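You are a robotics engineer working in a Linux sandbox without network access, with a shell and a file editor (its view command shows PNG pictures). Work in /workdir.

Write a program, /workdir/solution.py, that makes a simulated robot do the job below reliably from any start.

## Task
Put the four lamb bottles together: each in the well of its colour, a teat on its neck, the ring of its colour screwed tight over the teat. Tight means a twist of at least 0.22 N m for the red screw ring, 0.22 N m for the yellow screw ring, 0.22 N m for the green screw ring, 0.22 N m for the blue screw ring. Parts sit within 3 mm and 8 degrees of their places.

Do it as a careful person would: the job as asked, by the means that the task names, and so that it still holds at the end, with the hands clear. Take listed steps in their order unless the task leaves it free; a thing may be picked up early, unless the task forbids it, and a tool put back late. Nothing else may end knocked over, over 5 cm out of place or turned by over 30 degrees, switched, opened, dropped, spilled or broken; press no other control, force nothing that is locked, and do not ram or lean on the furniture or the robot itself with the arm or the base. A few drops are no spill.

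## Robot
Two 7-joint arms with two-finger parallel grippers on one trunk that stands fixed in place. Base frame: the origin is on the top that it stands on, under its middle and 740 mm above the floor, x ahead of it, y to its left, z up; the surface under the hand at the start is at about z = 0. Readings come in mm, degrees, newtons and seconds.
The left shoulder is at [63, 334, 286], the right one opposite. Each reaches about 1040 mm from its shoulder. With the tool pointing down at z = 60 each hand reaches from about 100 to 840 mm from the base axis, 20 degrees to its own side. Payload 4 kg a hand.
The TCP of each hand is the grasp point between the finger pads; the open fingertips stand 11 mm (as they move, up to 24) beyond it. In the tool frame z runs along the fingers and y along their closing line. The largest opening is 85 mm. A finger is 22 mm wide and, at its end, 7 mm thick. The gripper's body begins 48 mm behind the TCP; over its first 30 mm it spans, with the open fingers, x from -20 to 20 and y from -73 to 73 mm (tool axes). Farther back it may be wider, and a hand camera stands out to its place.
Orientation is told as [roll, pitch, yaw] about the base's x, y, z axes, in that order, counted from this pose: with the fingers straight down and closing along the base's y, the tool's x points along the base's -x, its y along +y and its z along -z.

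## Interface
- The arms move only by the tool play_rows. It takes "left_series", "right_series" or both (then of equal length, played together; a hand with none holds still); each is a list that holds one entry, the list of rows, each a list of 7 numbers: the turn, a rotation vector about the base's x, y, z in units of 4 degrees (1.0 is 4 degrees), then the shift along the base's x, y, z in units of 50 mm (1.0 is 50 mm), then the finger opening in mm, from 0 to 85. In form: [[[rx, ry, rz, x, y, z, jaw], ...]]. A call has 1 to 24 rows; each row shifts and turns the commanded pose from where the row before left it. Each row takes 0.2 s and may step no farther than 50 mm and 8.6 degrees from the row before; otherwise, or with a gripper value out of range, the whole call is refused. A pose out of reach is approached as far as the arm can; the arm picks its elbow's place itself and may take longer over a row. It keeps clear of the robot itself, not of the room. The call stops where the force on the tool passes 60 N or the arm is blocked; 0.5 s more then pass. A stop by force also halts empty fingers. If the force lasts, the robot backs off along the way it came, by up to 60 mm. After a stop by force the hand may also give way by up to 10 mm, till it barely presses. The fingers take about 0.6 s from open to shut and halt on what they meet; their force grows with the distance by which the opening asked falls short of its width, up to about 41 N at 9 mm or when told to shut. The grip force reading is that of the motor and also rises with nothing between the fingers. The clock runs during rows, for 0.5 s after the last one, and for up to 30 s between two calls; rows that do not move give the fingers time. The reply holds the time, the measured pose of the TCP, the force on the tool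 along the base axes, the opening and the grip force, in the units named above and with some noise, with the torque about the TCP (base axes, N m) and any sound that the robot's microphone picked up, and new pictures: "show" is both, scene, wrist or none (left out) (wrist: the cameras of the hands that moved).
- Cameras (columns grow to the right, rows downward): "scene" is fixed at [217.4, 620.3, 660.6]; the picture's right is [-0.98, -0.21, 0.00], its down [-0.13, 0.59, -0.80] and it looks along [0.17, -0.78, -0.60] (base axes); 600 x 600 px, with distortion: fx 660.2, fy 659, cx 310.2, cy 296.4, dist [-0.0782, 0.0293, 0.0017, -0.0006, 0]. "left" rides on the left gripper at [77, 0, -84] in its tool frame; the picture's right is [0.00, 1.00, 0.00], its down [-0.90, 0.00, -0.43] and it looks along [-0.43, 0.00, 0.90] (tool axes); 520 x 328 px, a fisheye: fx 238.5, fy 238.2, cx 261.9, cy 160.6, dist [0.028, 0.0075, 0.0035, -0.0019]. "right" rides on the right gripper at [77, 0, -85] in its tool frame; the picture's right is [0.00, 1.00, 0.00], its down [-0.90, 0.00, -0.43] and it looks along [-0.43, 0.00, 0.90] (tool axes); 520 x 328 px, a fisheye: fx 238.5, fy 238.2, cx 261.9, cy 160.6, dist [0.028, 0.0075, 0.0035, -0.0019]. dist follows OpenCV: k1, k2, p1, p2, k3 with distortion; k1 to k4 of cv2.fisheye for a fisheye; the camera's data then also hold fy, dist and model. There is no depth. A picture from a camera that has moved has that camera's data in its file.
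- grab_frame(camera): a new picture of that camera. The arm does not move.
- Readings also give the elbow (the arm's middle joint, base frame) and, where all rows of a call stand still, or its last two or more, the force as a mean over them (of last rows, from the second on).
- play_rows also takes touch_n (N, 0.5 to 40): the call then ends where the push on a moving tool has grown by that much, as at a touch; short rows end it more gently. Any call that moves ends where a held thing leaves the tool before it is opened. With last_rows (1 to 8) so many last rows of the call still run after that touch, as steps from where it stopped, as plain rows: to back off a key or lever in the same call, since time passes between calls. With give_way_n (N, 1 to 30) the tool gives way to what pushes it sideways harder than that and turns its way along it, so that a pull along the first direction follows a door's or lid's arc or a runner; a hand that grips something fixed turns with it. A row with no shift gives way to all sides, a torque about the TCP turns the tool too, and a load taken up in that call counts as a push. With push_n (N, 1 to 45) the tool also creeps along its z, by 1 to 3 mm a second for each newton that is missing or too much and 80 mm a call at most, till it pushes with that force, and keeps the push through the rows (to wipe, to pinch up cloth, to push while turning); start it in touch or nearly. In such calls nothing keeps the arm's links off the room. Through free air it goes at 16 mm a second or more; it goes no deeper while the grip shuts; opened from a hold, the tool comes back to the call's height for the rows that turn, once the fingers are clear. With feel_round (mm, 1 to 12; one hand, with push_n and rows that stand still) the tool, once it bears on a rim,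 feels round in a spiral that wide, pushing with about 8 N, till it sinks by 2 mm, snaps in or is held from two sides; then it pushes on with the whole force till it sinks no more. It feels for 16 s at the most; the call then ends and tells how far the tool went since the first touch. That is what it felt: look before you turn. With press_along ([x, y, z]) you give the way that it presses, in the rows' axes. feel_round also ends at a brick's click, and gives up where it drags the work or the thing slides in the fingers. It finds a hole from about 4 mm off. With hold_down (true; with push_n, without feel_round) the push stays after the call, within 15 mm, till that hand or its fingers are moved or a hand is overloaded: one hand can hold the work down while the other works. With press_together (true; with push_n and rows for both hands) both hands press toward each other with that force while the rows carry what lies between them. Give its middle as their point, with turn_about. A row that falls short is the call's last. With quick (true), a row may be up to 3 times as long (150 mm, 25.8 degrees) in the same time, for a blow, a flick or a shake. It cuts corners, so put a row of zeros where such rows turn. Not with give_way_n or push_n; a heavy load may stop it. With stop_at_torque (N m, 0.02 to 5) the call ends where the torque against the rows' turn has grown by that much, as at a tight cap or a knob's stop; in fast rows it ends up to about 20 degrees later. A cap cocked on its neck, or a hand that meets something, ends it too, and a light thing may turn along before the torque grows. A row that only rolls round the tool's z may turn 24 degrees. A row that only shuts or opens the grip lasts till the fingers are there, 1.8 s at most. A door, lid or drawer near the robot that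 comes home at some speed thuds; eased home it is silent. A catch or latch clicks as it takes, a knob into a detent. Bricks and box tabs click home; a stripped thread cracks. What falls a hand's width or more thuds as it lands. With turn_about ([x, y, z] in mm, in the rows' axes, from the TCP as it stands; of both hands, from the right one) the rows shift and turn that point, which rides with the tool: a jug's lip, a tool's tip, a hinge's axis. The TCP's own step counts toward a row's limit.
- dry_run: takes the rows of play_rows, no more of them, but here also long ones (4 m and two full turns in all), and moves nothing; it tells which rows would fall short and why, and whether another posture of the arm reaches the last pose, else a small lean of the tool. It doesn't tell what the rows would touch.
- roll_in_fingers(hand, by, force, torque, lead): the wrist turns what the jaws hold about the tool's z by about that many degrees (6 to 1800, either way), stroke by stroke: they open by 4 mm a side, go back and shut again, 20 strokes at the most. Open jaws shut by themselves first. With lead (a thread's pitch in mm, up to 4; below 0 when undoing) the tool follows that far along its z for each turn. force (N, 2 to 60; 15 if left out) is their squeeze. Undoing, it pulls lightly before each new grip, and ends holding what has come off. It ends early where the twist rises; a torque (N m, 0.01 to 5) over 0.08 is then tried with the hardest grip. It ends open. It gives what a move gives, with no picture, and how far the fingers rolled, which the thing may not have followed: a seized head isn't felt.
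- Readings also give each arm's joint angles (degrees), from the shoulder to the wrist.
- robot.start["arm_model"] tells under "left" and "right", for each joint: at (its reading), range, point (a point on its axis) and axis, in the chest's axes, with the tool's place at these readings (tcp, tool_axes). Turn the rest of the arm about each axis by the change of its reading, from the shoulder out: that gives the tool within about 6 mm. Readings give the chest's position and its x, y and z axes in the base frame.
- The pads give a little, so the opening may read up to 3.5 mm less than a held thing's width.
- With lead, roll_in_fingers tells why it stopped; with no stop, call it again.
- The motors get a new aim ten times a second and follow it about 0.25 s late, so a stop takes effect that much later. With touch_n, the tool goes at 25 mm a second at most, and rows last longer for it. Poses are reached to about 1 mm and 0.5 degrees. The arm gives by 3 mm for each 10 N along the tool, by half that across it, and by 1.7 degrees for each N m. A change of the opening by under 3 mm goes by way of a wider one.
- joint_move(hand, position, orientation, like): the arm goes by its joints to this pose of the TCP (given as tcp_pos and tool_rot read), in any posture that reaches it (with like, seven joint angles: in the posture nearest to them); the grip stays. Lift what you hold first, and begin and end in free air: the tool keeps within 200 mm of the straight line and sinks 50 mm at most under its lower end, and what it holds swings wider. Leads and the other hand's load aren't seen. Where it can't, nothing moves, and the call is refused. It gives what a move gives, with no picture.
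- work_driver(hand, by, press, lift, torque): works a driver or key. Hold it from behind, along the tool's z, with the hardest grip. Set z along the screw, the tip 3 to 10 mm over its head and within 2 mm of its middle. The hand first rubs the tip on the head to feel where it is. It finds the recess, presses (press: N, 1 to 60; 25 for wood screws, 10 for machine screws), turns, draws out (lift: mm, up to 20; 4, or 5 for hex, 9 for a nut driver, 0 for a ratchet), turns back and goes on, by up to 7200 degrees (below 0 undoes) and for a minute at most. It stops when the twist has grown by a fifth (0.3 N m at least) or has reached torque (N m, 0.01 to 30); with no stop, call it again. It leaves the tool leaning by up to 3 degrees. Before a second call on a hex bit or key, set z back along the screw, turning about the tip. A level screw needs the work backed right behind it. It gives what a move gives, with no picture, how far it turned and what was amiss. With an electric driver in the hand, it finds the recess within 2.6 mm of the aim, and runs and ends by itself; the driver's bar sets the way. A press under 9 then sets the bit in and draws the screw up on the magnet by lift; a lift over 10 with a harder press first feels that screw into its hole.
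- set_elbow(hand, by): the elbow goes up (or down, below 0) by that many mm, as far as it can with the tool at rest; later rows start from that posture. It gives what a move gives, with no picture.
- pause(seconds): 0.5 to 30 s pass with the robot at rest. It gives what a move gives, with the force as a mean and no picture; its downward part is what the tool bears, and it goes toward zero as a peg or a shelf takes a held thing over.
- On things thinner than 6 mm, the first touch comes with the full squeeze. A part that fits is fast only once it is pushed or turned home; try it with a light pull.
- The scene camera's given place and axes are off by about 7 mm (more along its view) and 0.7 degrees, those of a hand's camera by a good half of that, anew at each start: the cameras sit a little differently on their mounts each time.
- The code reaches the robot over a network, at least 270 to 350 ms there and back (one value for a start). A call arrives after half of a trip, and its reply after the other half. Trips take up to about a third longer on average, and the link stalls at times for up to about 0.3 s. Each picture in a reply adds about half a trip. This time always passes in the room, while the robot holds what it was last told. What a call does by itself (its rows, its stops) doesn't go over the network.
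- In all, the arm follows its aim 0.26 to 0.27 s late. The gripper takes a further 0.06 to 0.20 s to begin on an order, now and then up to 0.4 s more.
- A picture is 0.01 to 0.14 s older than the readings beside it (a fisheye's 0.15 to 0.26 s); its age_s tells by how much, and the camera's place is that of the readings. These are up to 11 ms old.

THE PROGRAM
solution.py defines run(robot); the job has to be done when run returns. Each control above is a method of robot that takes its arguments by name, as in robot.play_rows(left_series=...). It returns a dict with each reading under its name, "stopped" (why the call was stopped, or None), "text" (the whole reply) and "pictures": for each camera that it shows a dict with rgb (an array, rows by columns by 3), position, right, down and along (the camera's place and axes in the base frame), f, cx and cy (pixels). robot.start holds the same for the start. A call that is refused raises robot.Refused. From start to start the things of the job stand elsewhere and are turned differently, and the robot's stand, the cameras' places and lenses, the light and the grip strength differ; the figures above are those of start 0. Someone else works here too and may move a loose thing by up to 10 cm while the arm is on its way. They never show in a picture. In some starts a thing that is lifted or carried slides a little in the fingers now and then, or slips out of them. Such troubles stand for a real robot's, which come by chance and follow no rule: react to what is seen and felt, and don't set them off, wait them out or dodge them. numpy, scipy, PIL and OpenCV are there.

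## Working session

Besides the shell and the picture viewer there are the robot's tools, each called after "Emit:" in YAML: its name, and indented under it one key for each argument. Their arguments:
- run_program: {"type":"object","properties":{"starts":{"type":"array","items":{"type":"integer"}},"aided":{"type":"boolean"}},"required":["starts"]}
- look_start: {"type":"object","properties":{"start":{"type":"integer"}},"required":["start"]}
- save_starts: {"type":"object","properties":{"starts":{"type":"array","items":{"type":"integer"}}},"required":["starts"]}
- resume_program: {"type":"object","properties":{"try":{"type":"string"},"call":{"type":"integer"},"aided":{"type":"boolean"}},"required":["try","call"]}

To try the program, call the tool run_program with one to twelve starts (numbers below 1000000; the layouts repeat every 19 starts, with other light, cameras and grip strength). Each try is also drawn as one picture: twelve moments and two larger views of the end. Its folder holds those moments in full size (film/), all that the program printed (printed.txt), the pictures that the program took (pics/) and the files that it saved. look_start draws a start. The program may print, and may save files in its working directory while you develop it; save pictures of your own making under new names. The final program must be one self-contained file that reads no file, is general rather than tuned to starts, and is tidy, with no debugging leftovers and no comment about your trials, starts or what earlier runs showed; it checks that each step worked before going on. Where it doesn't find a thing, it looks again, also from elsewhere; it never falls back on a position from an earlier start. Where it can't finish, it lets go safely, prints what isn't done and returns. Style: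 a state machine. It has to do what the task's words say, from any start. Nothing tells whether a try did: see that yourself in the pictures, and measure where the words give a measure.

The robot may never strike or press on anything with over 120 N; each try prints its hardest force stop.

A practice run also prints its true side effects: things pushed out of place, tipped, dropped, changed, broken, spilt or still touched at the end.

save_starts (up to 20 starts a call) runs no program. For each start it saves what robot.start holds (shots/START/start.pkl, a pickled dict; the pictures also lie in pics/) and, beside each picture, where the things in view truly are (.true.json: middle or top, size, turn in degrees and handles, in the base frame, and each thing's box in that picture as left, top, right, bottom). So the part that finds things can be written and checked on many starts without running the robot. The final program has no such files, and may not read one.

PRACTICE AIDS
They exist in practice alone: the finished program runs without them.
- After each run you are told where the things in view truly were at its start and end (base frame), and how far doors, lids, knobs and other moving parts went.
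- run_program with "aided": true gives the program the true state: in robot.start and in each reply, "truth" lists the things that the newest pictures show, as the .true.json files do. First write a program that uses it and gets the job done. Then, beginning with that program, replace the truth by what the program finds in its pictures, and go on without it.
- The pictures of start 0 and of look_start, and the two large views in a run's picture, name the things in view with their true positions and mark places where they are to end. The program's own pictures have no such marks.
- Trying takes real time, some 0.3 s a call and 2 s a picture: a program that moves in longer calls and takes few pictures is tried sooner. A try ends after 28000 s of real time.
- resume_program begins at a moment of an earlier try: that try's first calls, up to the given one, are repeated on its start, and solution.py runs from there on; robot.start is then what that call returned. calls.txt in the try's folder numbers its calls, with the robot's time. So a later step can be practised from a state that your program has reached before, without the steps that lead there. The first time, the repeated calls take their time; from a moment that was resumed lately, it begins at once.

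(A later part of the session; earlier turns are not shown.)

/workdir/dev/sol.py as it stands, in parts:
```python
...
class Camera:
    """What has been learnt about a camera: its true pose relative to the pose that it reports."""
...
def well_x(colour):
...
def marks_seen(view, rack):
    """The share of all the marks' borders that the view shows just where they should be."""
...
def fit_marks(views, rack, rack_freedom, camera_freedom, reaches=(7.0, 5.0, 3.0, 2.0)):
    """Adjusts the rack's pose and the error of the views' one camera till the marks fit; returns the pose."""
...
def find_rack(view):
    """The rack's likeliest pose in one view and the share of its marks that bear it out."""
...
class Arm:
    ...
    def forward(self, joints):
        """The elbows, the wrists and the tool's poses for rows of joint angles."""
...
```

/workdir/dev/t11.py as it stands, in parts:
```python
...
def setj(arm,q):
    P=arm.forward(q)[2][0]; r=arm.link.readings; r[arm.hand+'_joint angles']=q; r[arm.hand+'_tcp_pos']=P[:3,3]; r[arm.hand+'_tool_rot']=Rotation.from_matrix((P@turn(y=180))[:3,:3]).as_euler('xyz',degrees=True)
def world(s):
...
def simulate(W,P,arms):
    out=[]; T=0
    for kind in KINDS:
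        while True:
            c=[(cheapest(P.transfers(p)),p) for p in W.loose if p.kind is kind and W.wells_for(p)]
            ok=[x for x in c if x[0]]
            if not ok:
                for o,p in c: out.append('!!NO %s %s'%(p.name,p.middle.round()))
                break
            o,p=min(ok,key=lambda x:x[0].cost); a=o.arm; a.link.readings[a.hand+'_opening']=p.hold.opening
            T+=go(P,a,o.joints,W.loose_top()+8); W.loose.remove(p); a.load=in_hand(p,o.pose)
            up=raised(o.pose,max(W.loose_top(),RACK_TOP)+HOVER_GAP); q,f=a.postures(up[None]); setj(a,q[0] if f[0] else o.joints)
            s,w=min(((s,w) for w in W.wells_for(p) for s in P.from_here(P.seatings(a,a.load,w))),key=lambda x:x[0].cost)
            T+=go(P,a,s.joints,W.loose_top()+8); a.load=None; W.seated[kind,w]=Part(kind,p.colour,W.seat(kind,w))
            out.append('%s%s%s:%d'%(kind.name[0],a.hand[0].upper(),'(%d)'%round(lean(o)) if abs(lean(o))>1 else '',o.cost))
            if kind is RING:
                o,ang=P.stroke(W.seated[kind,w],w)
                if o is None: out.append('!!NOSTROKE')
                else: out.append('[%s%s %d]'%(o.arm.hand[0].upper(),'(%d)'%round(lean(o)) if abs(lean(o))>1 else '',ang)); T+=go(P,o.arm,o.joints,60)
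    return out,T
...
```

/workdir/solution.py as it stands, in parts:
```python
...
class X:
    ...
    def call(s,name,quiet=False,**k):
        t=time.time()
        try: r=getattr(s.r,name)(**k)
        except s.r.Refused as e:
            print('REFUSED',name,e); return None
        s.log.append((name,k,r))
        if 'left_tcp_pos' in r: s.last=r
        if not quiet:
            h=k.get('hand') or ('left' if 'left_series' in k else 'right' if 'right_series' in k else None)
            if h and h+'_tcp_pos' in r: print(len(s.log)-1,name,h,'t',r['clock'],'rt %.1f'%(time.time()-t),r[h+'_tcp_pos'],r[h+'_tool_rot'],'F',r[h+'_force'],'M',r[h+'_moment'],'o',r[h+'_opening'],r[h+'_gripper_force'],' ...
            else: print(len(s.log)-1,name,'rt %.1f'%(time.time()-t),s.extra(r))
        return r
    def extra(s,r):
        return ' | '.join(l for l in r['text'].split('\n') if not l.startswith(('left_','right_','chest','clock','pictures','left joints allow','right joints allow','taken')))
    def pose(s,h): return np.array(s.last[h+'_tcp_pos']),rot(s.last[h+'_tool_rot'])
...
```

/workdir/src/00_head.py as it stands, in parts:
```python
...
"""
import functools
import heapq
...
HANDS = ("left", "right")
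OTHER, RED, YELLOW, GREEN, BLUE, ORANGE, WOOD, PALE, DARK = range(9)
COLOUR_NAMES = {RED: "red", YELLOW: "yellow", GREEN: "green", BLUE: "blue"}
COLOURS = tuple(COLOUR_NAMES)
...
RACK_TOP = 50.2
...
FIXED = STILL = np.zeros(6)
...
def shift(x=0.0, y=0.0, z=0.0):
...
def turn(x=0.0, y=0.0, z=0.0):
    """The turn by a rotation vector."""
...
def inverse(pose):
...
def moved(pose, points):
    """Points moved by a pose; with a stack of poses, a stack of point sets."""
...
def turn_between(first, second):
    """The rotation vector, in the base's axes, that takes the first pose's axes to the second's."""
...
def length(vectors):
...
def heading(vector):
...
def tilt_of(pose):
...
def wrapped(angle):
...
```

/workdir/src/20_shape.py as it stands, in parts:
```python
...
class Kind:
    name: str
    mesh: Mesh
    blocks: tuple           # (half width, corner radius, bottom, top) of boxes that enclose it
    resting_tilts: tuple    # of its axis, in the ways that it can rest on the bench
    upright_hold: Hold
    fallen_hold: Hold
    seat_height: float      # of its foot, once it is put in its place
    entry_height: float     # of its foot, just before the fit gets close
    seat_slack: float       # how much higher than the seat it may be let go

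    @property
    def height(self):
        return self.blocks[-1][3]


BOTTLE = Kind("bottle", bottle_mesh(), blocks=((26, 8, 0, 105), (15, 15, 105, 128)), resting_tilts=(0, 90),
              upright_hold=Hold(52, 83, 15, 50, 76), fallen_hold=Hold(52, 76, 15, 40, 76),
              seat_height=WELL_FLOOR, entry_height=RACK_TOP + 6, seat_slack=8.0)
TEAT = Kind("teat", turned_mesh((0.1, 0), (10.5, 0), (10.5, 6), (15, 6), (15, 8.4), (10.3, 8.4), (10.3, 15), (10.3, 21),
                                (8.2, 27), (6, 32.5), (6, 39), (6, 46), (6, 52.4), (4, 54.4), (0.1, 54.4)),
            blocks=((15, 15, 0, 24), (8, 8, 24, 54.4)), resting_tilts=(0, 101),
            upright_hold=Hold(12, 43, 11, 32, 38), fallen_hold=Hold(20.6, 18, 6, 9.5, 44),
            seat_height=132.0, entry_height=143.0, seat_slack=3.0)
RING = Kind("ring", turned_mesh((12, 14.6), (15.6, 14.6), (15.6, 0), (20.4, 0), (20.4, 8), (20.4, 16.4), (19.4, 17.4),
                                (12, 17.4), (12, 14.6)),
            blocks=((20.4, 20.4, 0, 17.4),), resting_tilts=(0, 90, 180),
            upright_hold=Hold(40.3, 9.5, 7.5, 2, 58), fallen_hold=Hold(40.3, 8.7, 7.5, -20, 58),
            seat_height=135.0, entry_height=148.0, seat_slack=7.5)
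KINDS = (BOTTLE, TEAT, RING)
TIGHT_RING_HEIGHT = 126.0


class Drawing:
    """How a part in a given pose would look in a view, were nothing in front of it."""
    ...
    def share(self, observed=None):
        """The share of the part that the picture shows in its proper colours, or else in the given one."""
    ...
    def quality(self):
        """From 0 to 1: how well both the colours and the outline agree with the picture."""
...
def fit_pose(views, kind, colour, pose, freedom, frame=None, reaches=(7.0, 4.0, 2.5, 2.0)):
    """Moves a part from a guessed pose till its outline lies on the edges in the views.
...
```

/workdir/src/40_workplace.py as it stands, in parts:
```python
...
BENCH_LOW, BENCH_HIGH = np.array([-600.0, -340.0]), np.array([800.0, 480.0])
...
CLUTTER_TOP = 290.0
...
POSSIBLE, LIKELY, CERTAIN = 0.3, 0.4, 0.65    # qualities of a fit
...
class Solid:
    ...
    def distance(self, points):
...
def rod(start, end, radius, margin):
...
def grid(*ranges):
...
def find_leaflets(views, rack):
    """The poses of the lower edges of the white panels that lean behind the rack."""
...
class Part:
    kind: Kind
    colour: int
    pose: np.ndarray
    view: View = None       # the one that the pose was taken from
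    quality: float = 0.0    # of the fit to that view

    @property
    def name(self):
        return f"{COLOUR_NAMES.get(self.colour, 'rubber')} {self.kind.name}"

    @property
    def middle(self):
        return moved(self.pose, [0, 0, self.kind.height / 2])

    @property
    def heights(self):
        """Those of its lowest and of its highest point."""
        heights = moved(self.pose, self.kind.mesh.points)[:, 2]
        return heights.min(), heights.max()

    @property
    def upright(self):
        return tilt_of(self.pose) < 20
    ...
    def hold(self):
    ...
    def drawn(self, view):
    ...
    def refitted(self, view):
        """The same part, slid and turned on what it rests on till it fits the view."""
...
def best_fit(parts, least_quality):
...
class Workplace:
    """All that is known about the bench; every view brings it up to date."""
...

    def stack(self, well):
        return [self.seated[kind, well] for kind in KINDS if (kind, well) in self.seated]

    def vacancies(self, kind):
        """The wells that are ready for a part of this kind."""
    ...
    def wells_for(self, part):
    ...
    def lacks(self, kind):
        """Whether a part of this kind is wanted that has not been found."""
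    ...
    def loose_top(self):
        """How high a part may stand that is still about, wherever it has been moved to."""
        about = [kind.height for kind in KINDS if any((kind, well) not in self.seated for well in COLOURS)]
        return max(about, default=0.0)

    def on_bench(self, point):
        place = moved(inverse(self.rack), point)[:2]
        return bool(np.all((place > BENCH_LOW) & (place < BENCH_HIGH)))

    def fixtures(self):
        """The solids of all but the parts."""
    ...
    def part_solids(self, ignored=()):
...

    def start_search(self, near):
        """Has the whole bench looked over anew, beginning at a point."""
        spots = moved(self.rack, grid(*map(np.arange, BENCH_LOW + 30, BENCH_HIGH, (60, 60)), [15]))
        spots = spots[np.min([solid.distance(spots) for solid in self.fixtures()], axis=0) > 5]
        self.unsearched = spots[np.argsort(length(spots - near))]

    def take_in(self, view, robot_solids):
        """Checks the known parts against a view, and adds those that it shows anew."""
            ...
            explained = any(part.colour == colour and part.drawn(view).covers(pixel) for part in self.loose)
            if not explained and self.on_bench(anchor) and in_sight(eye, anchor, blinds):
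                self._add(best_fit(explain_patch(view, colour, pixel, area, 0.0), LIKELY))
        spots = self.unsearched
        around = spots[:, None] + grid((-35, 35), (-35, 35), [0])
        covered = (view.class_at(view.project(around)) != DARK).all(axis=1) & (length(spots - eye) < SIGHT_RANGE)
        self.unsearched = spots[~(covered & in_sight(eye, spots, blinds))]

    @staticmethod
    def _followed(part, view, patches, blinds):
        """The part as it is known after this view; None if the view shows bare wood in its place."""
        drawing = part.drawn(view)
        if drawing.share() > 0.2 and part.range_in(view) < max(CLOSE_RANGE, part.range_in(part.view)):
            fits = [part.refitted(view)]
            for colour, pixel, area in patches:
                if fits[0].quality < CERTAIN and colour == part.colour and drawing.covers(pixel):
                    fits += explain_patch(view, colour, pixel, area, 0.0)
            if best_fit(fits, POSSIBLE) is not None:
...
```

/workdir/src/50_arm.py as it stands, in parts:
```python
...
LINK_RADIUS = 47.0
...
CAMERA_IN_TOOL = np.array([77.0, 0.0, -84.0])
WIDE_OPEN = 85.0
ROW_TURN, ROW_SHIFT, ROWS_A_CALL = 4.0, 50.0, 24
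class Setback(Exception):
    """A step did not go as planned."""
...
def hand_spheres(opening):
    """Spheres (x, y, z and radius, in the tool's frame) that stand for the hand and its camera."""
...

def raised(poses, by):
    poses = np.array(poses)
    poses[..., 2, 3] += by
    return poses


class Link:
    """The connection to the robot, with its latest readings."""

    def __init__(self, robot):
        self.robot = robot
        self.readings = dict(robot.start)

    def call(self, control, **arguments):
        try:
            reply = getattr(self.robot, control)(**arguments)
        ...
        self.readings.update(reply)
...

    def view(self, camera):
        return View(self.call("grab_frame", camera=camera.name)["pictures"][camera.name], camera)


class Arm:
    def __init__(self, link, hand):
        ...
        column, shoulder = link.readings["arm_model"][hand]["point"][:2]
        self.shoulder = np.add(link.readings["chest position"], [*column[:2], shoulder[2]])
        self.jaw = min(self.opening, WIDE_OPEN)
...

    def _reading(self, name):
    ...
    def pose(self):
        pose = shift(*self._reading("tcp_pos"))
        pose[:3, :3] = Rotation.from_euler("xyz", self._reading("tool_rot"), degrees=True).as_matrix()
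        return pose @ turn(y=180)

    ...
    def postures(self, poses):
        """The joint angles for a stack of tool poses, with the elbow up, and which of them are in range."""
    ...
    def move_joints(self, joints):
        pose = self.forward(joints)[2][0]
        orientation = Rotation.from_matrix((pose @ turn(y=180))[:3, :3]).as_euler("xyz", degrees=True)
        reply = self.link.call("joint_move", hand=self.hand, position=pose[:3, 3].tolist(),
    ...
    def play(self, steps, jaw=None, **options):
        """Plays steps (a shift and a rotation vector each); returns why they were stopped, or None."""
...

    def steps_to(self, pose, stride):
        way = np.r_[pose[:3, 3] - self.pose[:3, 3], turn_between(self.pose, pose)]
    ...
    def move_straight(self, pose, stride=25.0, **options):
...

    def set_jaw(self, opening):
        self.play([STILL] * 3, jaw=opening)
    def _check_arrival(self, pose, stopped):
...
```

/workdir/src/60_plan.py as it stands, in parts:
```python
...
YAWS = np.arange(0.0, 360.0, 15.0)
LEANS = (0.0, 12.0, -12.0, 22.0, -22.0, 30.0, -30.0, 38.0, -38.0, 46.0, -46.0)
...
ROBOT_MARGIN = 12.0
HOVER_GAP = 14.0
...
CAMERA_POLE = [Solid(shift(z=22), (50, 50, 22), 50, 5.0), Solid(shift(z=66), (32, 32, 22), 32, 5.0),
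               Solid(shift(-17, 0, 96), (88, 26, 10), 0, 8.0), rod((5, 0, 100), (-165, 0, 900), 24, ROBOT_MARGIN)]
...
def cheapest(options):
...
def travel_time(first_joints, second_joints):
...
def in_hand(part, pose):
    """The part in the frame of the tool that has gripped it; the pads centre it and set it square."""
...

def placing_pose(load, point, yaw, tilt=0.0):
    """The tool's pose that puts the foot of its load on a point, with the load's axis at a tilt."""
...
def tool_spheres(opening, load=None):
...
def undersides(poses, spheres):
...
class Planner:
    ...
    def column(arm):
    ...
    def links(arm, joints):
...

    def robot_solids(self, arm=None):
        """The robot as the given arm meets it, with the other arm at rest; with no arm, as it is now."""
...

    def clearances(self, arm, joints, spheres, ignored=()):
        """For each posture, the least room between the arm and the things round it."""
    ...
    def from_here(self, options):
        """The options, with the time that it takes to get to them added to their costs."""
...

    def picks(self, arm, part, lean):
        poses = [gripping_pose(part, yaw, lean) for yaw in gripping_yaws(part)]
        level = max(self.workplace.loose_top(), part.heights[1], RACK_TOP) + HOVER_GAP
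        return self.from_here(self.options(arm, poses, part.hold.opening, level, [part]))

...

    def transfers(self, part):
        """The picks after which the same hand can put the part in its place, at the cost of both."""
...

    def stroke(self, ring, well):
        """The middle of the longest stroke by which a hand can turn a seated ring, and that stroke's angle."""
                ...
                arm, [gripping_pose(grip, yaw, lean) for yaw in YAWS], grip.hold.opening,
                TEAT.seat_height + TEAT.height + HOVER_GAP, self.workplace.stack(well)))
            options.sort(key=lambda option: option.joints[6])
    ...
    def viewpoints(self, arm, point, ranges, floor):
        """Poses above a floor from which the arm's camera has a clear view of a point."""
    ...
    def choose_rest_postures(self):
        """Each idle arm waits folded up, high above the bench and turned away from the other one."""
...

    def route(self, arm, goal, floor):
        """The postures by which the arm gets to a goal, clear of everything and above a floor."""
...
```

```bash
cd /workdir && python3 - <<'E'
p='/workdir/src/50_arm.py'; t=open(p).read()
a=t.index('    def steps_to'); b=t.index('    def set_jaw')
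t=t[:a]+'''    def move_straight(self, pose):
        self._check_arrival(pose, self.play(straight_steps(self.pose, pose, 22.0)))

    def lower_to(self, pose, force, stride):
        """Moves over a pose and then down to it, or till something is touched; returns whether it was."""
        over = raised(pose, self.pose[2, 3] - pose[2, 3])
        steps = straight_steps(self.pose, over, 5.0) + straight_steps(over, pose, stride)
        return self.play(steps, touch_n=force) is not None

'''+t[b:]
t=t.replace('''class Link:''','''def straight_steps(start, end, stride):
    way = np.r_[end[:3, 3] - start[:3, 3], turn_between(start, end)]
    count = int(max(length(way[:3]) / stride, length(way[3:]) / 6.0)) + 1
    return [way / count] * count


def screwing_steps(start, centre, angle, stride):
    """The steps that take the tool clockwise round a vertical axis, sinking with the thread."""
    count = int(abs(angle) / stride) + 1
    path = [moved(shift(z=-THREAD_PITCH * turned / 360) @ turn(z=-turned), start[:3, 3] - centre)
            for turned in np.linspace(0, angle, count + 1)]
    return [np.r_[step, 0, 0, -angle / count] for step in np.diff(path, axis=0)]


class Link:''')
t=t.replace('''def raised(poses, by):''','''def yaw_of(pose):
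    return heading(pose[:, 1]) - 90


def lean_of(pose):
    return float(np.degrees(np.arctan2(pose[2, 0], -pose[2, 2])))


def raised(poses, by):''')
open(p,'w').write(t)
p='/workdir/src/20_shape.py'; t=open(p).read()
t=t.replace("TIGHT_RING_HEIGHT = 126.0\n","TIGHT_RING_HEIGHT = 126.0\nTHREAD_PITCH = 3.0\n")
open(p,'w').write(t)
p='/workdir/src/60_plan.py'; t=open(p).read()
a=t.index('    def transfers'); b=t.index('    def stroke')
t=t[:a]+'''    def free_spots(self, part):
        """A few open spots of the bench near a part, from which it could be taken to its place."""
        spots = self.workplace.bench_spots(50.0, 90.0)
        solids = self.workplace.fixtures() + self.workplace.part_solids([part]) + CAMERA_POLE
        room = np.min([solid.distance(spots) for solid in solids + [self.column(arm) for arm in self.arms]], axis=0)
        spots = spots[room > 65][np.argsort((length(spots - part.middle) - 2 * room.clip(max=130))[room > 65])]
        chosen = []
        for spot in spots * [1, 1, 0]:
            if len(chosen) < 5 and all(length(spot - other) > 140 for other in chosen):
                if self.transfers(Part(part.kind, part.colour, shift(*spot)), [part]):
                    chosen.append(spot)
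        return chosen

    def settings_down(self, arm, load, spots, ignored=()):
        """The poses that stand the load on one of the spots; a ring that is upside down first goes on its edge."""
        lean = lean_of(placing_pose(load, np.zeros(3), 0.0))
        tilt = -90.0 * np.sign(lean) if load.kind is RING and abs(lean) > 110 else 0.0
        if abs(lean + tilt) > 70 or not spots:
            return []
        height = -Part(load.kind, load.colour, turn(y=tilt)).heights[0]
        poses = [placing_pose(load, spot + [0, 0, height], yaw, tilt) for spot in spots for yaw in YAWS]
        return self.options(arm, poses, load.kind.fallen_hold.opening, self.workplace.loose_top() + HOVER_GAP,
                            ignored, load)

    def transfers(self, part, ignored=()):
        """The picks after which the same hand can put the part in its place."""
        def seatings(arm, load):
            return [seating for well in self.workplace.wells_for(part) for seating in self.seatings(arm, load, well)]

        return self._picks_for(part, seatings, ignored) if part.upright else []

    def relays(self, part):
        """The picks after which the part can be stood somewhere better."""
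        spots = self.free_spots(part)
        return self._picks_for(part, lambda arm, load: self.settings_down(arm, load, spots, [part]))

    def _picks_for(self, part, placings, ignored=()):
        """The picks that have one of the placings to follow them, each at the cost of both."""
        options = []
        for lean, arm in itertools.product(LEANS, self.arms):
            if options and part.upright and 0.8 * abs(lean) > cheapest(options).cost:
                break
            following = None
            for pick in self.picks(arm, part, lean, ignored):
                if following is None or not part.upright:
                    following = placings(arm, in_hand(part, pick.pose))
                if following:
                    pick.cost += min(placing.cost + travel_time(pick.joints, placing.joints) for placing in following)
                    options.append(pick)
        return options

'''+t[b:]
t=t.replace("def picks(self, arm, part, lean):","def picks(self, arm, part, lean, ignored=()):").replace("part.hold.opening, level, [part]))","part.hold.opening, level, [part, *ignored]))")
t=t.replace("max(self.workplace.loose_top(), part.heights[1], RACK_TOP)","max(self.workplace.loose_top(), part.heights[1])")
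open(p,'w').write(t)
p='/workdir/src/40_workplace.py'; t=open(p).read()
t=t.replace('''    def start_search(self, near):
        """Has the whole bench looked over anew, beginning at a point."""
        spots = moved(self.rack, grid(*map(np.arange, BENCH_LOW + 30, BENCH_HIGH, (60, 60)), [15]))
''','''    def bench_spots(self, spacing, border):
        """A grid of points just above the bench."""
        return moved(self.rack, grid(*map(np.arange, BENCH_LOW + border, BENCH_HIGH - border, [spacing] * 2), [15]))

    def start_search(self, near):
        """Has the whole bench looked over anew, beginning at a point."""
        spots = self.bench_spots(60.0, 30.0)
''')
t=t.replace("return max(about, default=0.0)","return max([RACK_TOP, *about])")
open(p,'w').write(t)
E
cat > src/70_job.py <<'E'
# ---------------------------------------------------------------------------------------------
# The job
# ---------------------------------------------------------------------------------------------

SNUG_TWIST = 0.1
TIGHT_TWIST = 0.3               # leaves a reserve over the 0.22 that the task asks for
MOST_TURNS = 7
MOST_SETBACKS = 30
SEATING_TRIALS = ((0, 0), (0, 0), (2, 0), (-2, 0), (0, 1.5), (0, -1.5), (4, 0), (-4, 0))


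class Job:
    """A state machine: each state is a method that does one step, checks it and returns the next state.

    A state that meets trouble raises a Setback, which leads to the state recover.
    """

    def __init__(self, robot):
        self.link = Link(robot)
        self.arms = [Arm(self.link, hand) for hand in HANDS]
        self.scene_camera = Camera("scene")
        self.workplace = Workplace()
        self.planner = Planner(self.workplace, self.arms)
        self.first_views = []
        self.setbacks = 0
        self.arm = self.arms[0]     # the arm at work,
        self.option = None          # the pose that it is working in,
        self.part = None            # the part that it is after,
        self.well = None            # and the well that this goes to
        self.trials = iter(())
        self.stroke = 0.0

    def run(self):
        state = self.raise_hands
        while state is not None:
            try:
                state = state()
            except Setback as setback:
                print(f"{state.__name__}: {setback}")
                self.setbacks += 1
                state = self.recover if self.setbacks <= MOST_SETBACKS else self.give_up

    # States: getting to know the workplace

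    def raise_hands(self):
        for arm in self.arms:
            missing = CLUTTER_TOP + 10 - undersides(arm.pose, hand_spheres(arm.opening))
            if missing > 0:
                arm.move_straight(raised(arm.pose, missing))
            self.planner.rest_postures[arm] = arm.joints
        return self.locate_rack

    def locate_rack(self):
        """Looks from above where the cameras hint that the rack is, and else all round."""
        views = [self.link.view(camera) for camera in (self.scene_camera, *(arm.camera for arm in self.arms))]
        self.first_views = views[1:]
        hints = [rack for rack, seen in sorted(map(find_rack, views), key=lambda found: -found[1]) if seen > 0.2]
        if hints:
            self.workplace.rack = hints[0]
            self.planner.choose_rest_postures()
        for point in [*(rack[:3, 3] for rack in hints), *grid((300, 550, 100), (0, -300, 300, -550, 550), [0])]:
            option = cheapest(option for arm in self.arms for option in
                              self.planner.viewpoints(arm, point + [0, 0, RACK_TOP + 5], (380, 440), CLUTTER_TOP))
            if option is not None:
                self.travel(option, CLUTTER_TOP, WIDE_OPEN)
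                self.first_views.append(self.link.view(self.arm.camera))
                rack, seen = find_rack(self.first_views[-1])
                if seen > 0.55:
                    self.workplace.rack = rack
                    self.workplace.leaflets = find_leaflets(self.first_views, rack)
                    self.planner.choose_rest_postures()
                    return self.calibrate
        self.workplace.rack = None
        raise Setback("the rack is not to be seen")

    def calibrate(self):
        """Learns how a hand's camera sits on its mount, by looking at the rack in several turns of the wrist."""
        workplace, other = self.workplace, self.planner.other(self.arm)
        arm, other = (other, self.arm) if self.arm.camera.calibrated else (self.arm, other)
        views = [view for view in self.first_views[-1:] if view.camera is arm.camera]
        while len(views) < 3:
            options = [option for along in (0, -100, 100) for option in self.planner.viewpoints(
                arm, moved(workplace.rack, [along, 0, RACK_TOP + 5]), (220, 280, 380), BOTTLE.height + 30)]
            for option in options:
                turns = [length(turn_between(option.pose, view.tool)) for view in views]
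                wanted_height = 330.0 if not views else 180.0
                option.cost += (abs(option.pose[2, 3] - wanted_height) / 10 - min([*turns, 100.0]) / 3
                                + length(moved(option.pose, CAMERA_IN_TOOL) - workplace.rack[:3, 3]) / 40)
            if not options:
                raise Setback(f"the {arm.hand} hand cannot look at the rack")
            self.travel(cheapest(options), BOTTLE.height + 25, WIDE_OPEN)
            views.append(self.link.view(arm.camera))
            self.first_views.append(views[-1])
        rack_freedom = [0.2, 0.2, 0, 0, 0, 0.1] if other.camera.calibrated else [8, 8, 0, 0, 0, 2]
        rack = fit_marks(views, workplace.rack, rack_freedom, [5, 5, 5, 0.5, 0.5, 0.5], (14, 10, 7, 5, 3, 2, 2))
        if sorted(marks_seen(view, rack) for view in views)[1] < 0.3:
            arm.camera.error = np.zeros(6)
            raise Setback(f"the {arm.hand} camera's views of the rack do not agree")
        arm.camera.calibrated = True
        if other.camera.calibrated:
            return self.survey
        workplace.rack = rack
        return self.calibrate

    def survey(self):
        self.workplace.leaflets = find_leaflets(self.first_views, self.workplace.rack)
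        self.workplace.start_search(self.workplace.rack[:3, 3])
        for view in reversed(self.first_views):
            self.workplace.take_in(view, self.planner.stand_solids())
        return self.choose

    def choose(self):
        """Settles on the next step: first the bottles, then the teats, then the rings."""
        workplace = self.workplace
        for self.well in COLOURS:
            if (RING, self.well) in workplace.seated and self.well not in workplace.tight:
                return self.reach_for_ring
        for kind in KINDS:
            if workplace.lacks(kind) and len(workplace.unsearched):
                return self.search
            parts = [part for part in workplace.loose if part.kind is kind and workplace.wells_for(part)]
            for plan in (self.planner.transfers, self.planner.relays):
                picks = [(pick, part) for part in parts for pick in plan(part)]
                if picks:
                    self.option, self.part = min(picks, key=lambda pick: pick[0].cost)
                    return self.approach
        return self.inspect

    def search(self):
        """Looks at the next patch of the bench that no view has covered."""
        workplace = self.workplace
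        spot, workplace.unsearched = workplace.unsearched[0], workplace.unsearched[1:]
        floor = workplace.loose_top() + 60
        option = cheapest(option for arm in self.arms for option in self.planner.viewpoints(arm, spot, (380, 460), floor))
        if option is not None:
            self.travel(option, floor, WIDE_OPEN)
            self.look()
        return self.choose

    # States: moving a part

    def approach(self):
        """Goes over the part and looks again, for it may have been moved meanwhile."""
        workplace, expected = self.workplace, self.part
        self.travel(self.option, workplace.loose_top() + 10, expected.hold.opening)
        view = self.look()
        workplace.loose = [part for part in workplace.loose if part is not expected]
        for self.part in workplace.loose:
            if (self.part.view is view and self.part.name == expected.name
                    and length(self.part.middle - expected.middle) < 20):
                picks = self.planner.picks(self.arm, self.part, lean_of(self.option.pose))
                self.option = min(picks, key=lambda pick: travel_time(pick.joints, self.arm.joints), default=None)
                as_planned = (picks and length(turn_between(self.arm.pose, self.option.pose)) < 12
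                              and abs(tilt_of(self.part.pose) - tilt_of(expected.pose)) < 10)
                return self.grip if as_planned else self.choose
        workplace.start_search(expected.middle)
        self.option = None
        raise Setback(f"the {expected.name} is not where it was seen")

    def grip(self):
        arm, part = self.arm, self.part
        if arm.lower_to(self.option.pose, force=6.0, stride=5.0):
            raise Setback(f"the fingers met something on their way to the {part.name}")
        arm.set_jaw(0.0)
        if abs(arm.opening - part.hold.width) > 4.5:
            raise Setback(f"the fingers closed to {arm.opening:.0f} mm on the {part.name}")
        gripped = best_fit([part.refitted(self.link.view(arm.camera))], POSSIBLE)
        arm.load = in_hand(gripped or part, arm.pose)
        self.lift(self.workplace.loose_top() + HOVER_GAP)
        return self.carry if part.upright else self.set_down

    def carry(self):
        arm = self.arm
        self.check_load()
        seatings = [(seating, well) for well in self.workplace.wells_for(arm.load)
                    for seating in self.planner.from_here(self.planner.seatings(arm, arm.load, well))]
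        if not seatings:
            return self.set_down
        option, self.well = min(seatings, key=lambda seating: seating[0].cost)
        self.travel(option, self.workplace.loose_top() + 10)
        self.trials = iter(SEATING_TRIALS)
        return self.seat

    def seat(self):
        """Lines the part up with its place by sight, and lowers it in by feel."""
        arm, kind = self.arm, self.arm.load.kind
        trial = next(self.trials, None)
        if trial is None:
            self.setbacks += 1
            return self.set_down
        view = self.look_at_load()
        seat = self.workplace.seat_in_view(kind, self.well, view)
        yaw = yaw_of(self.option.pose)
        if kind is BOTTLE:
            yaw += (heading(seat[:, 0]) - yaw + 45) % 90 - 45
        pose = placing_pose(arm.load, seat[:3, 3] + moved(turn(z=yaw), [*trial, 0]), yaw)
        if not arm.lower_to(raised(pose, kind.entry_height - kind.seat_height), force=4.0, stride=5.0):
            arm.lower_to(raised(pose, -3.0), force=kind.seating_force, stride=kind.seating_stride)
        self.check_load()
        if arm.pose[2, 3] - pose[2, 3] < kind.seat_slack:
            return self.release
        arm.move_straight(raised(pose, self.option.hover[2, 3] - self.option.pose[2, 3]))
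        return self.seat

    def release(self):
        part = self.let_go()
        seated = self.workplace.seated_in_view(part.kind, self.well, self.link.view(self.arm.camera))
        if seated is None:
            self.workplace.start_search(part.middle)
            raise Setback(f"the {part.name} did not stay in its place")
        self.workplace.note_seated(seated, self.well)
        return self.choose

    def set_down(self):
        """Stands the part on a free spot of the bench, to be gripped afresh."""
        arm = self.arm
        self.look_at_load()
        spots = self.planner.free_spots(arm.carried)
        option = cheapest(self.planner.from_here(self.planner.settings_down(arm, arm.load, spots)))
        if option is None:
            self.put_back()
            raise Setback("there is no spot to stand the part on")
        planned = option.pose @ arm.load.pose
        self.travel(option, self.workplace.loose_top() + 10)
        self.look_at_load()
        pose = planned @ inverse(arm.load.pose)
        if not arm.lower_to(raised(pose, 8.0), force=4.0, stride=5.0):
            arm.lower_to(raised(pose, -5.0), force=2.5, stride=1.2)
        self.workplace.start_search(self.let_go().middle)
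        self.look()
        return self.choose

    # States: screwing a ring down

    def reach_for_ring(self):
        self.part = self.workplace.seated[RING, self.well]
        option, self.stroke = self.planner.stroke(self.part, self.well)
        if option is None:
            raise Setback(f"no hand can turn the {self.part.name}")
        self.travel(option, self.workplace.loose_top() + 10, self.part.hold.opening)
        if self.arm.lower_to(option.pose, force=6.0, stride=5.0):
            raise Setback(f"the fingers met something on their way to the {self.part.name}")
        self.wind_back()
        return self.run_ring_down

    def run_ring_down(self):
        """Turns the ring with a light grip, stroke by stroke, till it gets snug."""
        for _ in range(int(MOST_TURNS * 360 / self.stroke)):
            steps = screwing_steps(self.stroke_start, self.part.middle, self.stroke, self.turning_stride)
            snug = self.arm.play([STILL, *steps], jaw=self.part.hold.width - 5.5, stop_at_torque=SNUG_TWIST)
            self.wind_back()
            if snug:
                return self.tighten
        raise Setback(f"the {self.part.name} turns without getting snug")

    def tighten(self):
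        """Turns the ring slowly, with the hardest grip, till the wrist feels the twist that is wanted."""
        arm = self.arm
        unloaded = arm.twist
        arm.set_jaw(0.0)
        steps = screwing_steps(self.stroke_start, self.part.middle, min(self.stroke, 130.0), 1.4)
        for first in range(0, len(steps), ROWS_A_CALL):
            missing = max(TIGHT_TWIST - (arm.twist - unloaded), 0.05)
            if arm.play(steps[first:first + ROWS_A_CALL], stop_at_torque=missing):
                return self.check_ring
        self.setbacks += 1
        self.wind_back()
        return self.run_ring_down

    def check_ring(self):
        self.arm.set_jaw(self.part.hold.opening)
        self.lift(STACK_TOP + HOVER_GAP)
        self.workplace.tight.add(self.well)
        ring = self.workplace.seated_in_view(RING, self.well, self.link.view(self.arm.camera))
        if ring is None:
            self.workplace.tight.discard(self.well)
            raise Setback(f"the {self.part.name} resists but is not down")
        self.workplace.note_seated(ring, self.well)
        return self.choose

    # States: trouble, and the end

    def recover(self):
        """Gets the hand clear of the work, and goes on from what it then holds."""
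        arm = self.arm
        if arm.load is not None and not arm.holds_load:
            self.workplace.start_search(arm.carried.middle * [1, 1, 0])
            arm.load = None
        elif self.option is not None:
            self.planner.failures.append(self.option)
        self.option = None
        if self.workplace.rack is None:
            return self.locate_rack
        if not all(arm.camera.calibrated for arm in self.arms):
            return self.calibrate
        if arm.load is None and arm.jaw < arm.opening + 1 and self.part is not None:
            arm.set_jaw(max(self.part.hold.opening, arm.jaw))
        self.lift(STACK_TOP + HOVER_GAP)
        return self.choose if arm.load is None else self.carry

    def inspect(self):
        return self.finish

    def give_up(self):
        with contextlib.suppress(Setback):
            if self.arm.load is not None:
                self.put_back()
            self.arm.set_jaw(max(self.arm.jaw, RING.upright_hold.opening))
            self.lift(STACK_TOP + HOVER_GAP)
        return self.finish

    def finish(self):
        for arm in self.arms:
            with contextlib.suppress(Setback):
                self.rest(arm)
        for well, name in COLOUR_NAMES.items():
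            missing = [f"its {kind.name} is not in place" for kind in KINDS if (kind, well) not in self.workplace.seated]
            if missing or well not in self.workplace.tight:
                print(f"Not done at the {name} well: {', '.join(missing) or 'its ring is not tight'}.")
        if len(self.workplace.tight) == len(COLOURS):
            print("All four bottles are put together.")

    # Moves and looks that the states share

    def travel(self, option, floor, opening=None):
        """Brings a hand to hover over its pose, once the other arm is out of the way."""
        self.arm, self.option = option.arm, option
        self.rest(self.planner.other(option.arm))
        if opening is not None and opening != option.arm.jaw:
            option.arm.set_jaw(opening)
        for joints in self.planner.route(option.arm, option.joints, floor):
            option.arm.move_joints(joints)

    def rest(self, arm):
        if travel_time(arm.joints, self.planner.rest_postures[arm]) > 0.4:
            for joints in self.planner.route(arm, self.planner.rest_postures[arm], CLUTTER_TOP):
                arm.move_joints(joints)

    def lift(self, level):
        """Raises the hand and its load straight up above a level, or as far toward it as there is room."""
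        rise = self.planner.headroom(self.arm, level)
        if rise > 0:
            self.arm.move_straight(raised(self.arm.pose, rise))

    def look(self):
        view = self.link.view(self.arm.camera)
        self.workplace.take_in(view, self.planner.robot_solids(self.arm))
        return view

    def check_load(self):
        if not self.arm.holds_load:
            raise Setback(f"the {self.arm.load.name} has slipped out of the fingers")

    def look_at_load(self):
        """Sees whether the part has slid in the fingers, and if so where to."""
        self.check_load()
        view = self.link.view(self.arm.camera)
        self.arm.load = load_in_view(self.arm.load, self.arm.pose, view)
        return view

    def let_go(self):
        """Opens the fingers and draws them clear; returns the part as it was left."""
        part = self.arm.carried
        self.arm.set_jaw(min(self.arm.opening + 22, WIDE_OPEN))
        self.arm.load = None
        self.lift(max(part.heights[1], self.workplace.top_near(part.middle)) + HOVER_GAP)
        return part

    def put_back(self):
        """Lowers the part straight down onto whatever is under it."""
        self.arm.lower_to(raised(self.arm.pose, -self.arm.carried.heights[0] - 3), force=4.0, stride=4.0)
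        self.workplace.start_search(self.let_go().middle)

    @property
    def stroke_start(self):
        return shift(*self.part.middle) @ turn(z=self.stroke / 2) @ shift(*-self.part.middle) @ self.option.pose

    @property
    def turning_stride(self):
        """A tool that only rolls about its own axis may turn faster than one that leans."""
        return 22.0 if abs(lean_of(self.option.pose)) < 1 else 8.0

    def wind_back(self):
        """Lets go of the ring and goes back to where a stroke begins."""
        turned = (yaw_of(self.stroke_start) - yaw_of(self.arm.pose) + 30) % 360 - 30
        steps = [-step for step in screwing_steps(self.stroke_start, self.part.middle, turned, self.turning_stride)]
        arrival = shift(*np.sum(steps, axis=0)[:3] + self.arm.pose[:3, 3]) @ turn(z=turned)
        arrival[:3, :3] = arrival[:3, :3] @ self.arm.pose[:3, :3]
        self.arm.play([STILL, *steps[::-1], *straight_steps(arrival, self.stroke_start, 5.0)],
                      jaw=self.part.hold.width + 10)


def run(robot):
    Job(robot).run()
E
python3 - <<'E'
import re
def sub(p,a,b,n=1):
    t=open(p).read(); assert a in t,(p,a); open(p,'w').write(t.replace(a,b))
S='/workdir/src/'
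sub(S+'00_head.py','import functools','import contextlib\nimport functools')
sub(S+'20_shape.py','''it may be let go
''','''it may be let go
    seating_force: float
    seating_stride: float
''')
sub(S+'20_shape.py','seat_slack=8.0)','seat_slack=8.0, seating_force=8.0, seating_stride=3.5)')
sub(S+'20_shape.py','seat_slack=3.0)','seat_slack=3.0, seating_force=4.0, seating_stride=1.5)')
sub(S+'20_shape.py','seat_slack=7.5)','seat_slack=7.5, seating_force=4.0, seating_stride=1.5)')
sub(S+'20_shape.py','TIGHT_RING_HEIGHT = 126.0\n','STACK_TOP = TEAT.seat_height + TEAT.height\nTIGHT_RING_HEIGHT = 126.0\n')
sub(S+'60_plan.py','TEAT.seat_height + TEAT.height + HOVER_GAP','STACK_TOP + HOVER_GAP')
sub(S+'70_job.py','length(turn_between(option.pose, view.tool))','abs(wrapped(heading(option.pose[:, 1]) - heading(view.pose[:, 0])))')
sub(S+'50_arm.py','''    @property
    def bearing(self):
        """The force with which the work holds the tool up."""
        return float(self._reading("force")[2])
''','''    @property
    def holds_load(self):
        return self.opening > self.load.kind.upright_hold.width / 2

    @property
    def carried(self):
        """The load, with its pose in the base frame."""
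        return Part(self.load.kind, self.load.colour, self.pose @ self.load.pose)
''')
t=open(S+'60_plan.py').read()
a=t.index('    def robot_solids'); b=t.index('    def clearances')
t=t[:a]+'''    def stand_solids(self):
        return CAMERA_POLE + [rod(arm.shoulder * [1, 1, 0], arm.shoulder + [0, 0, 45], LINK_RADIUS, ROBOT_MARGIN)
                              for arm in self.arms]

    def robot_solids(self, arm):
        """The robot as one arm meets it, with the other arm at rest."""
        return self.stand_solids() + self.links(self.other(arm), self.rest_postures[self.other(arm)])

'''+t[b:]
a=t.index('    @staticmethod\n    def column'); b=t.index('    @staticmethod\n    def links')
t=t[:a]+t[b:]
t=t.replace("+ CAMERA_POLE\n","+ self.stand_solids()\n").replace("solids + [self.column(arm) for arm in self.arms]]","solids]")
t=t.replace('''    def route(self''','''    def headroom(self, arm, level):
        """How far the hand can go straight up on its way to clear a level."""
        spheres = tool_spheres(arm.opening, arm.load)
        rises = np.linspace(0, max(level - undersides(arm.pose, spheres), 0), 9)
        joints, fit = arm.postures(np.array([raised(arm.pose, rise) for rise in rises]))
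        room = self.clearances(arm, joints, hand_spheres(arm.opening))
        return float(rises[fit & (room >= min(room[0], 0))].max(initial=0.0))

    def route(self''')
t=t.replace('''def placing_pose''','''def load_in_view(load, tool, view):
    """The load as the hand's camera shows it; a change too small to be sure of counts as none."""
    expected = tool @ load.pose
    fitted = fit_pose([view], load.kind, load.colour, expected, [2, 0.5, 5, 0, 6, 0], tool @ shift(z=12),
                      (14.0, 9.0, 6.0, 4.0, 2.5, 2.0))
    before, after = (Drawing(view, load.kind, load.colour, pose) for pose in (expected, fitted))
    slid = abs(after.pixels - before.pixels)[:, 1].max() > 1.5 and after.quality() > before.quality() + 0.03
    return in_hand(Part(load.kind, load.colour, fitted), tool) if slid else load


def placing_pose''')
open(S+'60_plan.py','w').write(t)
sub(S+'40_workplace.py','''    def stack(self, well):''','''    def seat_in_view(self, kind, well, view):
        """The seat as a view from just above it shows it: by the rack's marks, or by the part beneath."""
        if kind is BOTTLE:
            rack = fit_marks([view], self.rack, [1, 1, 0, 0, 0, 0.3], FIXED, (3.0, 2.0))
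            return rack @ shift(well_x(well), 0, kind.seat_height)
        beneath = self.stack(well)[-1]
        pose = fit_pose([view], beneath.kind, beneath.colour, beneath.pose, [0.5, 0.5, 0, 0, 0, 0], None, (3.0, 2.0))
        return shift(*pose[:2, 3], kind.seat_height)

    def seated_in_view(self, kind, well, view):
        """The part that the view shows sitting in this place, or None."""
        colour, seat = ORANGE if kind is TEAT else well, self.seat(kind, well)
        pose = fit_pose([view], kind, colour, seat, [1, 1, 4 * (kind is RING), 0, 0, 2 * (kind is BOTTLE)])
        drawing = Drawing(view, kind, colour, pose)
        in_place = length(pose[:2, 3] - seat[:2, 3]) < 3.5 and abs(pose[2, 3] - seat[2, 3]) < 7
        return Part(kind, colour, pose, view, drawing.quality()) if in_place and drawing.share() > 0.5 else None

    def note_seated(self, part, well):
        self.seated[part.kind, well] = part
        if part.kind is not TEAT or not self.vacancies(TEAT):
            self.loose = [other for other in self.loose if other.name != part.name]

    def stack(self, well):''')
sub(S+'40_workplace.py','''    def on_bench(self''','''    def top_near(self, point):
        """The height of the tallest thing that a hand must clear as it leaves a point."""
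        near = [part.heights[1] for part in self.seated.values() if length((part.middle - point)[:2]) < 120]
        return max([self.loose_top(), *near])

    def on_bench(self''')
E
cat > dev/trace.py <<'E'
# ---- development tracing (not part of the final program) ----
import pickle as _pickle, time as _time, traceback as _tb
np.set_printoptions(precision=1,suppress=True,linewidth=250)
class _Logged:
    def __init__(s,robot):
        s._r=robot; s.Refused=robot.Refused; s.start=robot.start; s.log=[('start',{},s._pack(robot.start))]; s.lines=[]; s.t0=_time.time(); s.clock=0
    def _pack(s,r):
        r=dict(r); r['pictures']={c:{**p,'rgb':cv2.imencode('.png',np.asarray(p['rgb']))[1].tobytes()} for c,p in r.get('pictures',{}).items()}; return r
    def note(s,*a): s.lines.append(' '.join(map(str,a)))
    def __getattr__(s,name):
        def f(**k):
            t=_time.time()
            try: r=getattr(s._r,name)(**k)
            except s.Refused as e:
                s.log.append((name,k,str(e))); s.note('   REFUSED',name,e,k.get('position'),k.get('orientation')); raise
            s.log.append((name,k,s._pack(r))); s.clock=r.get('clock',s.clock)
            h=k.get('hand') or ('left' if 'left_series' in k else 'right' if 'right_series' in k else None)
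            ex={a:b for a,b in r.items() if not a.startswith(('left_','right_','chest','clock','pictures','left joints allow','right joints allow','text','truth')) and b}
            if h: s.note('   %d'%(len(s.log)-1),name[:5],h[0],{a:round(b,2) for a,b in k.items() if isinstance(b,float)} or '','t',r['clock'],'rt %.1f'%(_time.time()-t),*[np.array(r[h+'_'+a]) for a in('tcp_pos','tool_rot','force')],'Mz',r[h+'_moment'][2],'o',r[h+'_opening'],r[h+'_gripper_force'],'q',np.round(r[h+'_joint angles']).astype(int),ex or '')
            else: s.note('   %d'%(len(s.log)-1),name,*k.values(),'rt %.1f'%(_time.time()-t),ex or '')
            return r
        return f
def _pp(p): return 'None' if p is None else '%s %s tilt %d q %.2f'%(p.name,p.pose[:3,3],tilt_of(p.pose),p.quality)
def _instrument(job,note):
    def wrap(name):
        f=getattr(job,name)
        def g():
            note('STATE',name,_pp(job.part) if name in('approach','grip') else '')
            try: r=f()
            except Setback as e: note('  SETBACK',e); raise
            if name=='survey':
                note('  rack',job.workplace.rack[:2,3],heading(job.workplace.rack[:,0]),[a.camera.error.round(2).tolist() for a in job.arms],[np.r_[l[:2,3],heading(l[:,0])] for l in job.workplace.leaflets])
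            if name in('survey','search','set_down'): note('  loose','; '.join(map(_pp,job.workplace.loose)),len(job.workplace.unsearched))
            if name in('grip','seat') and job.arm.load is not None: note('  load',job.arm.load.pose[:3,3],'slant %.1f'%lean_of(inverse(job.arm.load.pose)),'foot',job.arm.carried.pose[:3,3])
            if name in('release','check_ring'):
                p=job.workplace.stack(job.well)[-1]; note('  seated',_pp(p),'off',p.pose[:3,3]-job.workplace.seat(p.kind,job.well)[:3,3],'share %.2f'%p.drawn(p.view).share())
            return r
        g.__name__=name; setattr(job,name,g)
    names=list(Job.__dict__); 
    for n in names[names.index('run')+1:names.index('travel')]: wrap(n)
def run(robot):
    r=_Logged(robot); job=Job(r); _instrument(job,r.note)
    try: job.run()
    except Exception: print(_tb.format_exc()[-1500:])
    finally:
        print('sim %d s, real %d s, calls %d, setbacks %d'%(r.clock,_time.time()-r.t0,len(r.log),job.setbacks))
        open('trace.txt','w').write('\n'.join(r.lines)+'\n'); _pickle.dump(r.log,open('log.pkl','wb'))
E
sh dev/build.sh dev/trace.py; sed -i 's/^MOST_SETBACKS = 30/MOST_SETBACKS = 3/' solution.py; OMP_NUM_THREADS=1 python3 dev/t11.py 4 11; python3 -m pyflakes solution.py 2>&1 | head
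```

```text
4 cpu 3 move 129 [-75.   0.] [-75.  -0.] bL:6 bL:3 bL:5 bL:5 tL:2 tL:3 tL(-12):16 tR(-30):38 rR:3 [R 240] rR:5 [R 240] rR:3 [R 240] rR:13 [R 240]
   !! there is no free way for the left arm
11 cpu 4 move 153 [-75.  -0.] [-75.  -0.] bL:7 bL:5 bL:9 bR:20 tR:2 tR:3 tL:15 tL:3 rL:6 [L 240] rL:7 [L 240] rL(22):25 [L 240]
python3.13: No module named pyflakes
```

Emit:
run_program:
  starts: [4]
  aided: true

```text
start 4: the program ran to its end; ended at 13 s after 6 calls; force stops 0; side effects: none; picture: runs/007_start4/film.png
truly, at the start (base frame, mm): red bottle middle [139.0, 73.0, 64.0], turned -101.0 degrees; rubber teat middle [410.0, -141.0, 27.0], turned 150.0 degrees; yellow bottle middle [327.0, 210.0, 64.0], turned -136.0 degrees; rubber teat middle [291.0, -332.0, 27.0], turned -73.0 degrees; green bottle middle [519.0, 217.0, 64.0], turned 94.0 degrees; rubber teat middle [107.0, -37.0, 27.0], turned -158.0 degrees; blue bottle middle [439.0, 58.0, 64.0], turned 131.0 degrees; rubber teat middle [126.0, -426.0, 27.0], turned -76.0 degrees; red screw ring middle [255.0, -506.0, 9.0], turned 80.0 degrees; yellow screw ring middle [355.0, -45.0, 9.0], turned -99.0 degrees; green screw ring middle [381.0, -362.0, 9.0], turned -159.0 degrees; blue screw ring middle [410.0, -279.0, 9.0], turned -156.0 degrees; bottle leaflet middle [579.0, -208.0, 133.0], turned -88.0 degrees; scrap tray middle [370.0, 410.0, 15.0], turned -90.0 degrees
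truly, at the end (base frame, mm): red bottle middle [139.0, 73.0, 64.0], turned -101.0 degrees; rubber teat middle [410.0, -141.0, 27.0], turned 150.0 degrees; yellow bottle middle [327.0, 210.0, 64.0], turned -136.0 degrees; rubber teat middle [291.0, -332.0, 27.0], turned -73.0 degrees; green bottle middle [519.0, 217.0, 64.0], turned 94.0 degrees; rubber teat middle [107.0, -37.0, 27.0], turned -158.0 degrees; blue bottle middle [439.0, 58.0, 64.0], turned 131.0 degrees; rubber teat middle [126.0, -426.0, 27.0], turned -76.0 degrees; red screw ring middle [255.0, -506.0, 9.0], turned 80.0 degrees; yellow screw ring middle [355.0, -45.0, 9.0], turned -99.0 degrees; green screw ring middle [381.0, -362.0, 9.0], turned -159.0 degrees; blue screw ring middle [410.0, -279.0, 9.0], turned -156.0 degrees; bottle leaflet middle [579.0, -208.0, 133.0], turned -88.0 degrees; new cartridge middle [265.0, 525.0, 40.0], turned -90.0 degrees; clogged cartridge middle [400.0, 545.0, 40.0], turned -90.0 degrees
locate_rack: there is no free way for the right arm
calibrate: there is no free way for the right arm
calibrate: there is no free way for the right arm
calibrate: there is no free way for the right arm
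Not done at the red well: its bottle is not in place, its teat is not in place, its ring is not in place.
Not done at the yellow well: its bottle is not in place, its teat is not in place, its ring is not in place.
Not done at the green well: its bottle is not in place, its teat is not in place, its ring is not in place.
Not done at the blue well: its bottle is not in place, its teat is not in place, its ring is not in place.
sim 12 s, real 8 s, calls 7, setbacks 4
```

```bash
cd /workdir && cat >> dev/util.py <<'E'
def rundir(n): return glob.glob('/workdir/runs/%03d_*'%int(n))[0]
def loadlog(n):
    log=pickle.load(open(rundir(n)+'/log.pkl','rb'))
    for _,_,r in log:
        if isinstance(r,dict):
            for p in r['pictures'].values():
                if isinstance(p['rgb'],bytes): p['rgb']=cv2.imdecode(np.frombuffer(p['rgb'],np.uint8),1)
    return log
class End(Exception): pass
class Replay:
    class Refused(Exception): pass
    def __init__(s,n,upto=None): s.log=loadlog(n); s.start=s.log[0][2]; s.i=0; s.upto=upto or len(s.log)-1
    def __getattr__(s,name):
        def f(**k):
            if s.i>=s.upto or s.log[s.i+1][0]!=name: raise End((s.i,name))
            s.i+=1; r=s.log[s.i][2]
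            if isinstance(r,str): raise s.Refused(r)
            return r
        return f
def replay(n,upto=None):
    j=Job(Replay(n,upto))
    try: j.run()
    except End as e: print('replay ended',e)
    return j
E
cat runs/007*/trace.txt | head -20; cat > dev/t12.py <<'E'
from util import *
j=replay(7); P=j.planner; a=j.arms[1]; print(a.joints,P.rest_postures.values(),j.option)
sp=hand_spheres(85); J=np.linspace(a.joints,P.rest_postures[a],15); po=a.forward(J)[2]
print(np.c_[po[:,:3,3],undersides(po,sp),P.clearances(a,J,sp)])
E
python3 dev/t12.py | tail -19
```

```text
STATE raise_hands 
   1 play_ r  t 1.1 rt 0.5 [ 440.2 -318.5  310.3] [ 0.1 -0.1  0. ] [-0.5 -0.5 -0.7] Mz 0.0 o 85.2 0.1 q [-51  40 -94  93  40  90 136] 
STATE locate_rack 
   2 grab_frame scene rt 1.0 
   3 grab_frame left rt 0.9 
   4 grab_frame right rt 0.8 
  SETBACK there is no free way for the right arm
STATE recover 
STATE calibrate 
  SETBACK there is no free way for the right arm
STATE recover 
STATE calibrate 
  SETBACK there is no free way for the right arm
STATE recover 
STATE calibrate 
  SETBACK there is no free way for the right arm
STATE give_up 
   5 play_ l  t 4.6 rt 0.9 [446.7 108.6 327.7] [0. 0. 0.] [-0.1 -0.4  0.2] Mz -0.03 o 85.2 0.1 q [ 14  20 -23  79   8  82 143] 
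STATE finish 
   6 joint l  t 12.8 rt 3.5 [126.7 580.9 359.8] [  -0.2    0.  -105. ] [0.  0.2 0.4] Mz -0.01 o 85.2 0.0 q [-69  -7   5 104   1  84  -1] 
       [  0.  ,   0.  ,   0.  ,   1.  ]]), hover=array([[ -0.68,   0.71,   0.18, 215.97],
       [  0.68,   0.71,  -0.18, -56.1 ],
       [ -0.26,   0.  ,  -0.97, 334.63],
       [  0.  ,   0.  ,   0.  ,   1.  ]]), joints=array([ 73.18,   5.15,  -0.  ,  97.98,   7.83,  63.79, 149.16]), cost=np.float64(-6.2920403934354))
[[ 455.99 -317.99  301.99  291.29   78.94]
 [ 443.29 -352.    291.4   277.47   79.73]
 [ 427.51 -385.57  284.44  267.28   80.81]
 [ 408.84 -417.79  280.85  261.05   82.2 ]
 [ 387.59 -447.93  280.3   258.51   83.87]
 [ 364.17 -475.37  282.37  259.36   85.81]
 [ 339.04 -499.71  286.66  263.73   88.01]
 [ 312.71 -520.7   292.75  271.18   90.43]
 [ 285.66 -538.27  300.24  281.1    93.08]
 [ 258.33 -552.48  308.8   292.71   95.47]
 [ 231.09 -563.52  318.14  305.18   97.16]
 [ 204.23 -571.64  328.06  314.55   98.14]
 [ 177.91 -577.13  338.39  324.2    98.39]
 [ 152.21 -580.28  349.06  335.8    97.93]
 [ 127.09 -581.34  360.    349.31   96.75]]
```

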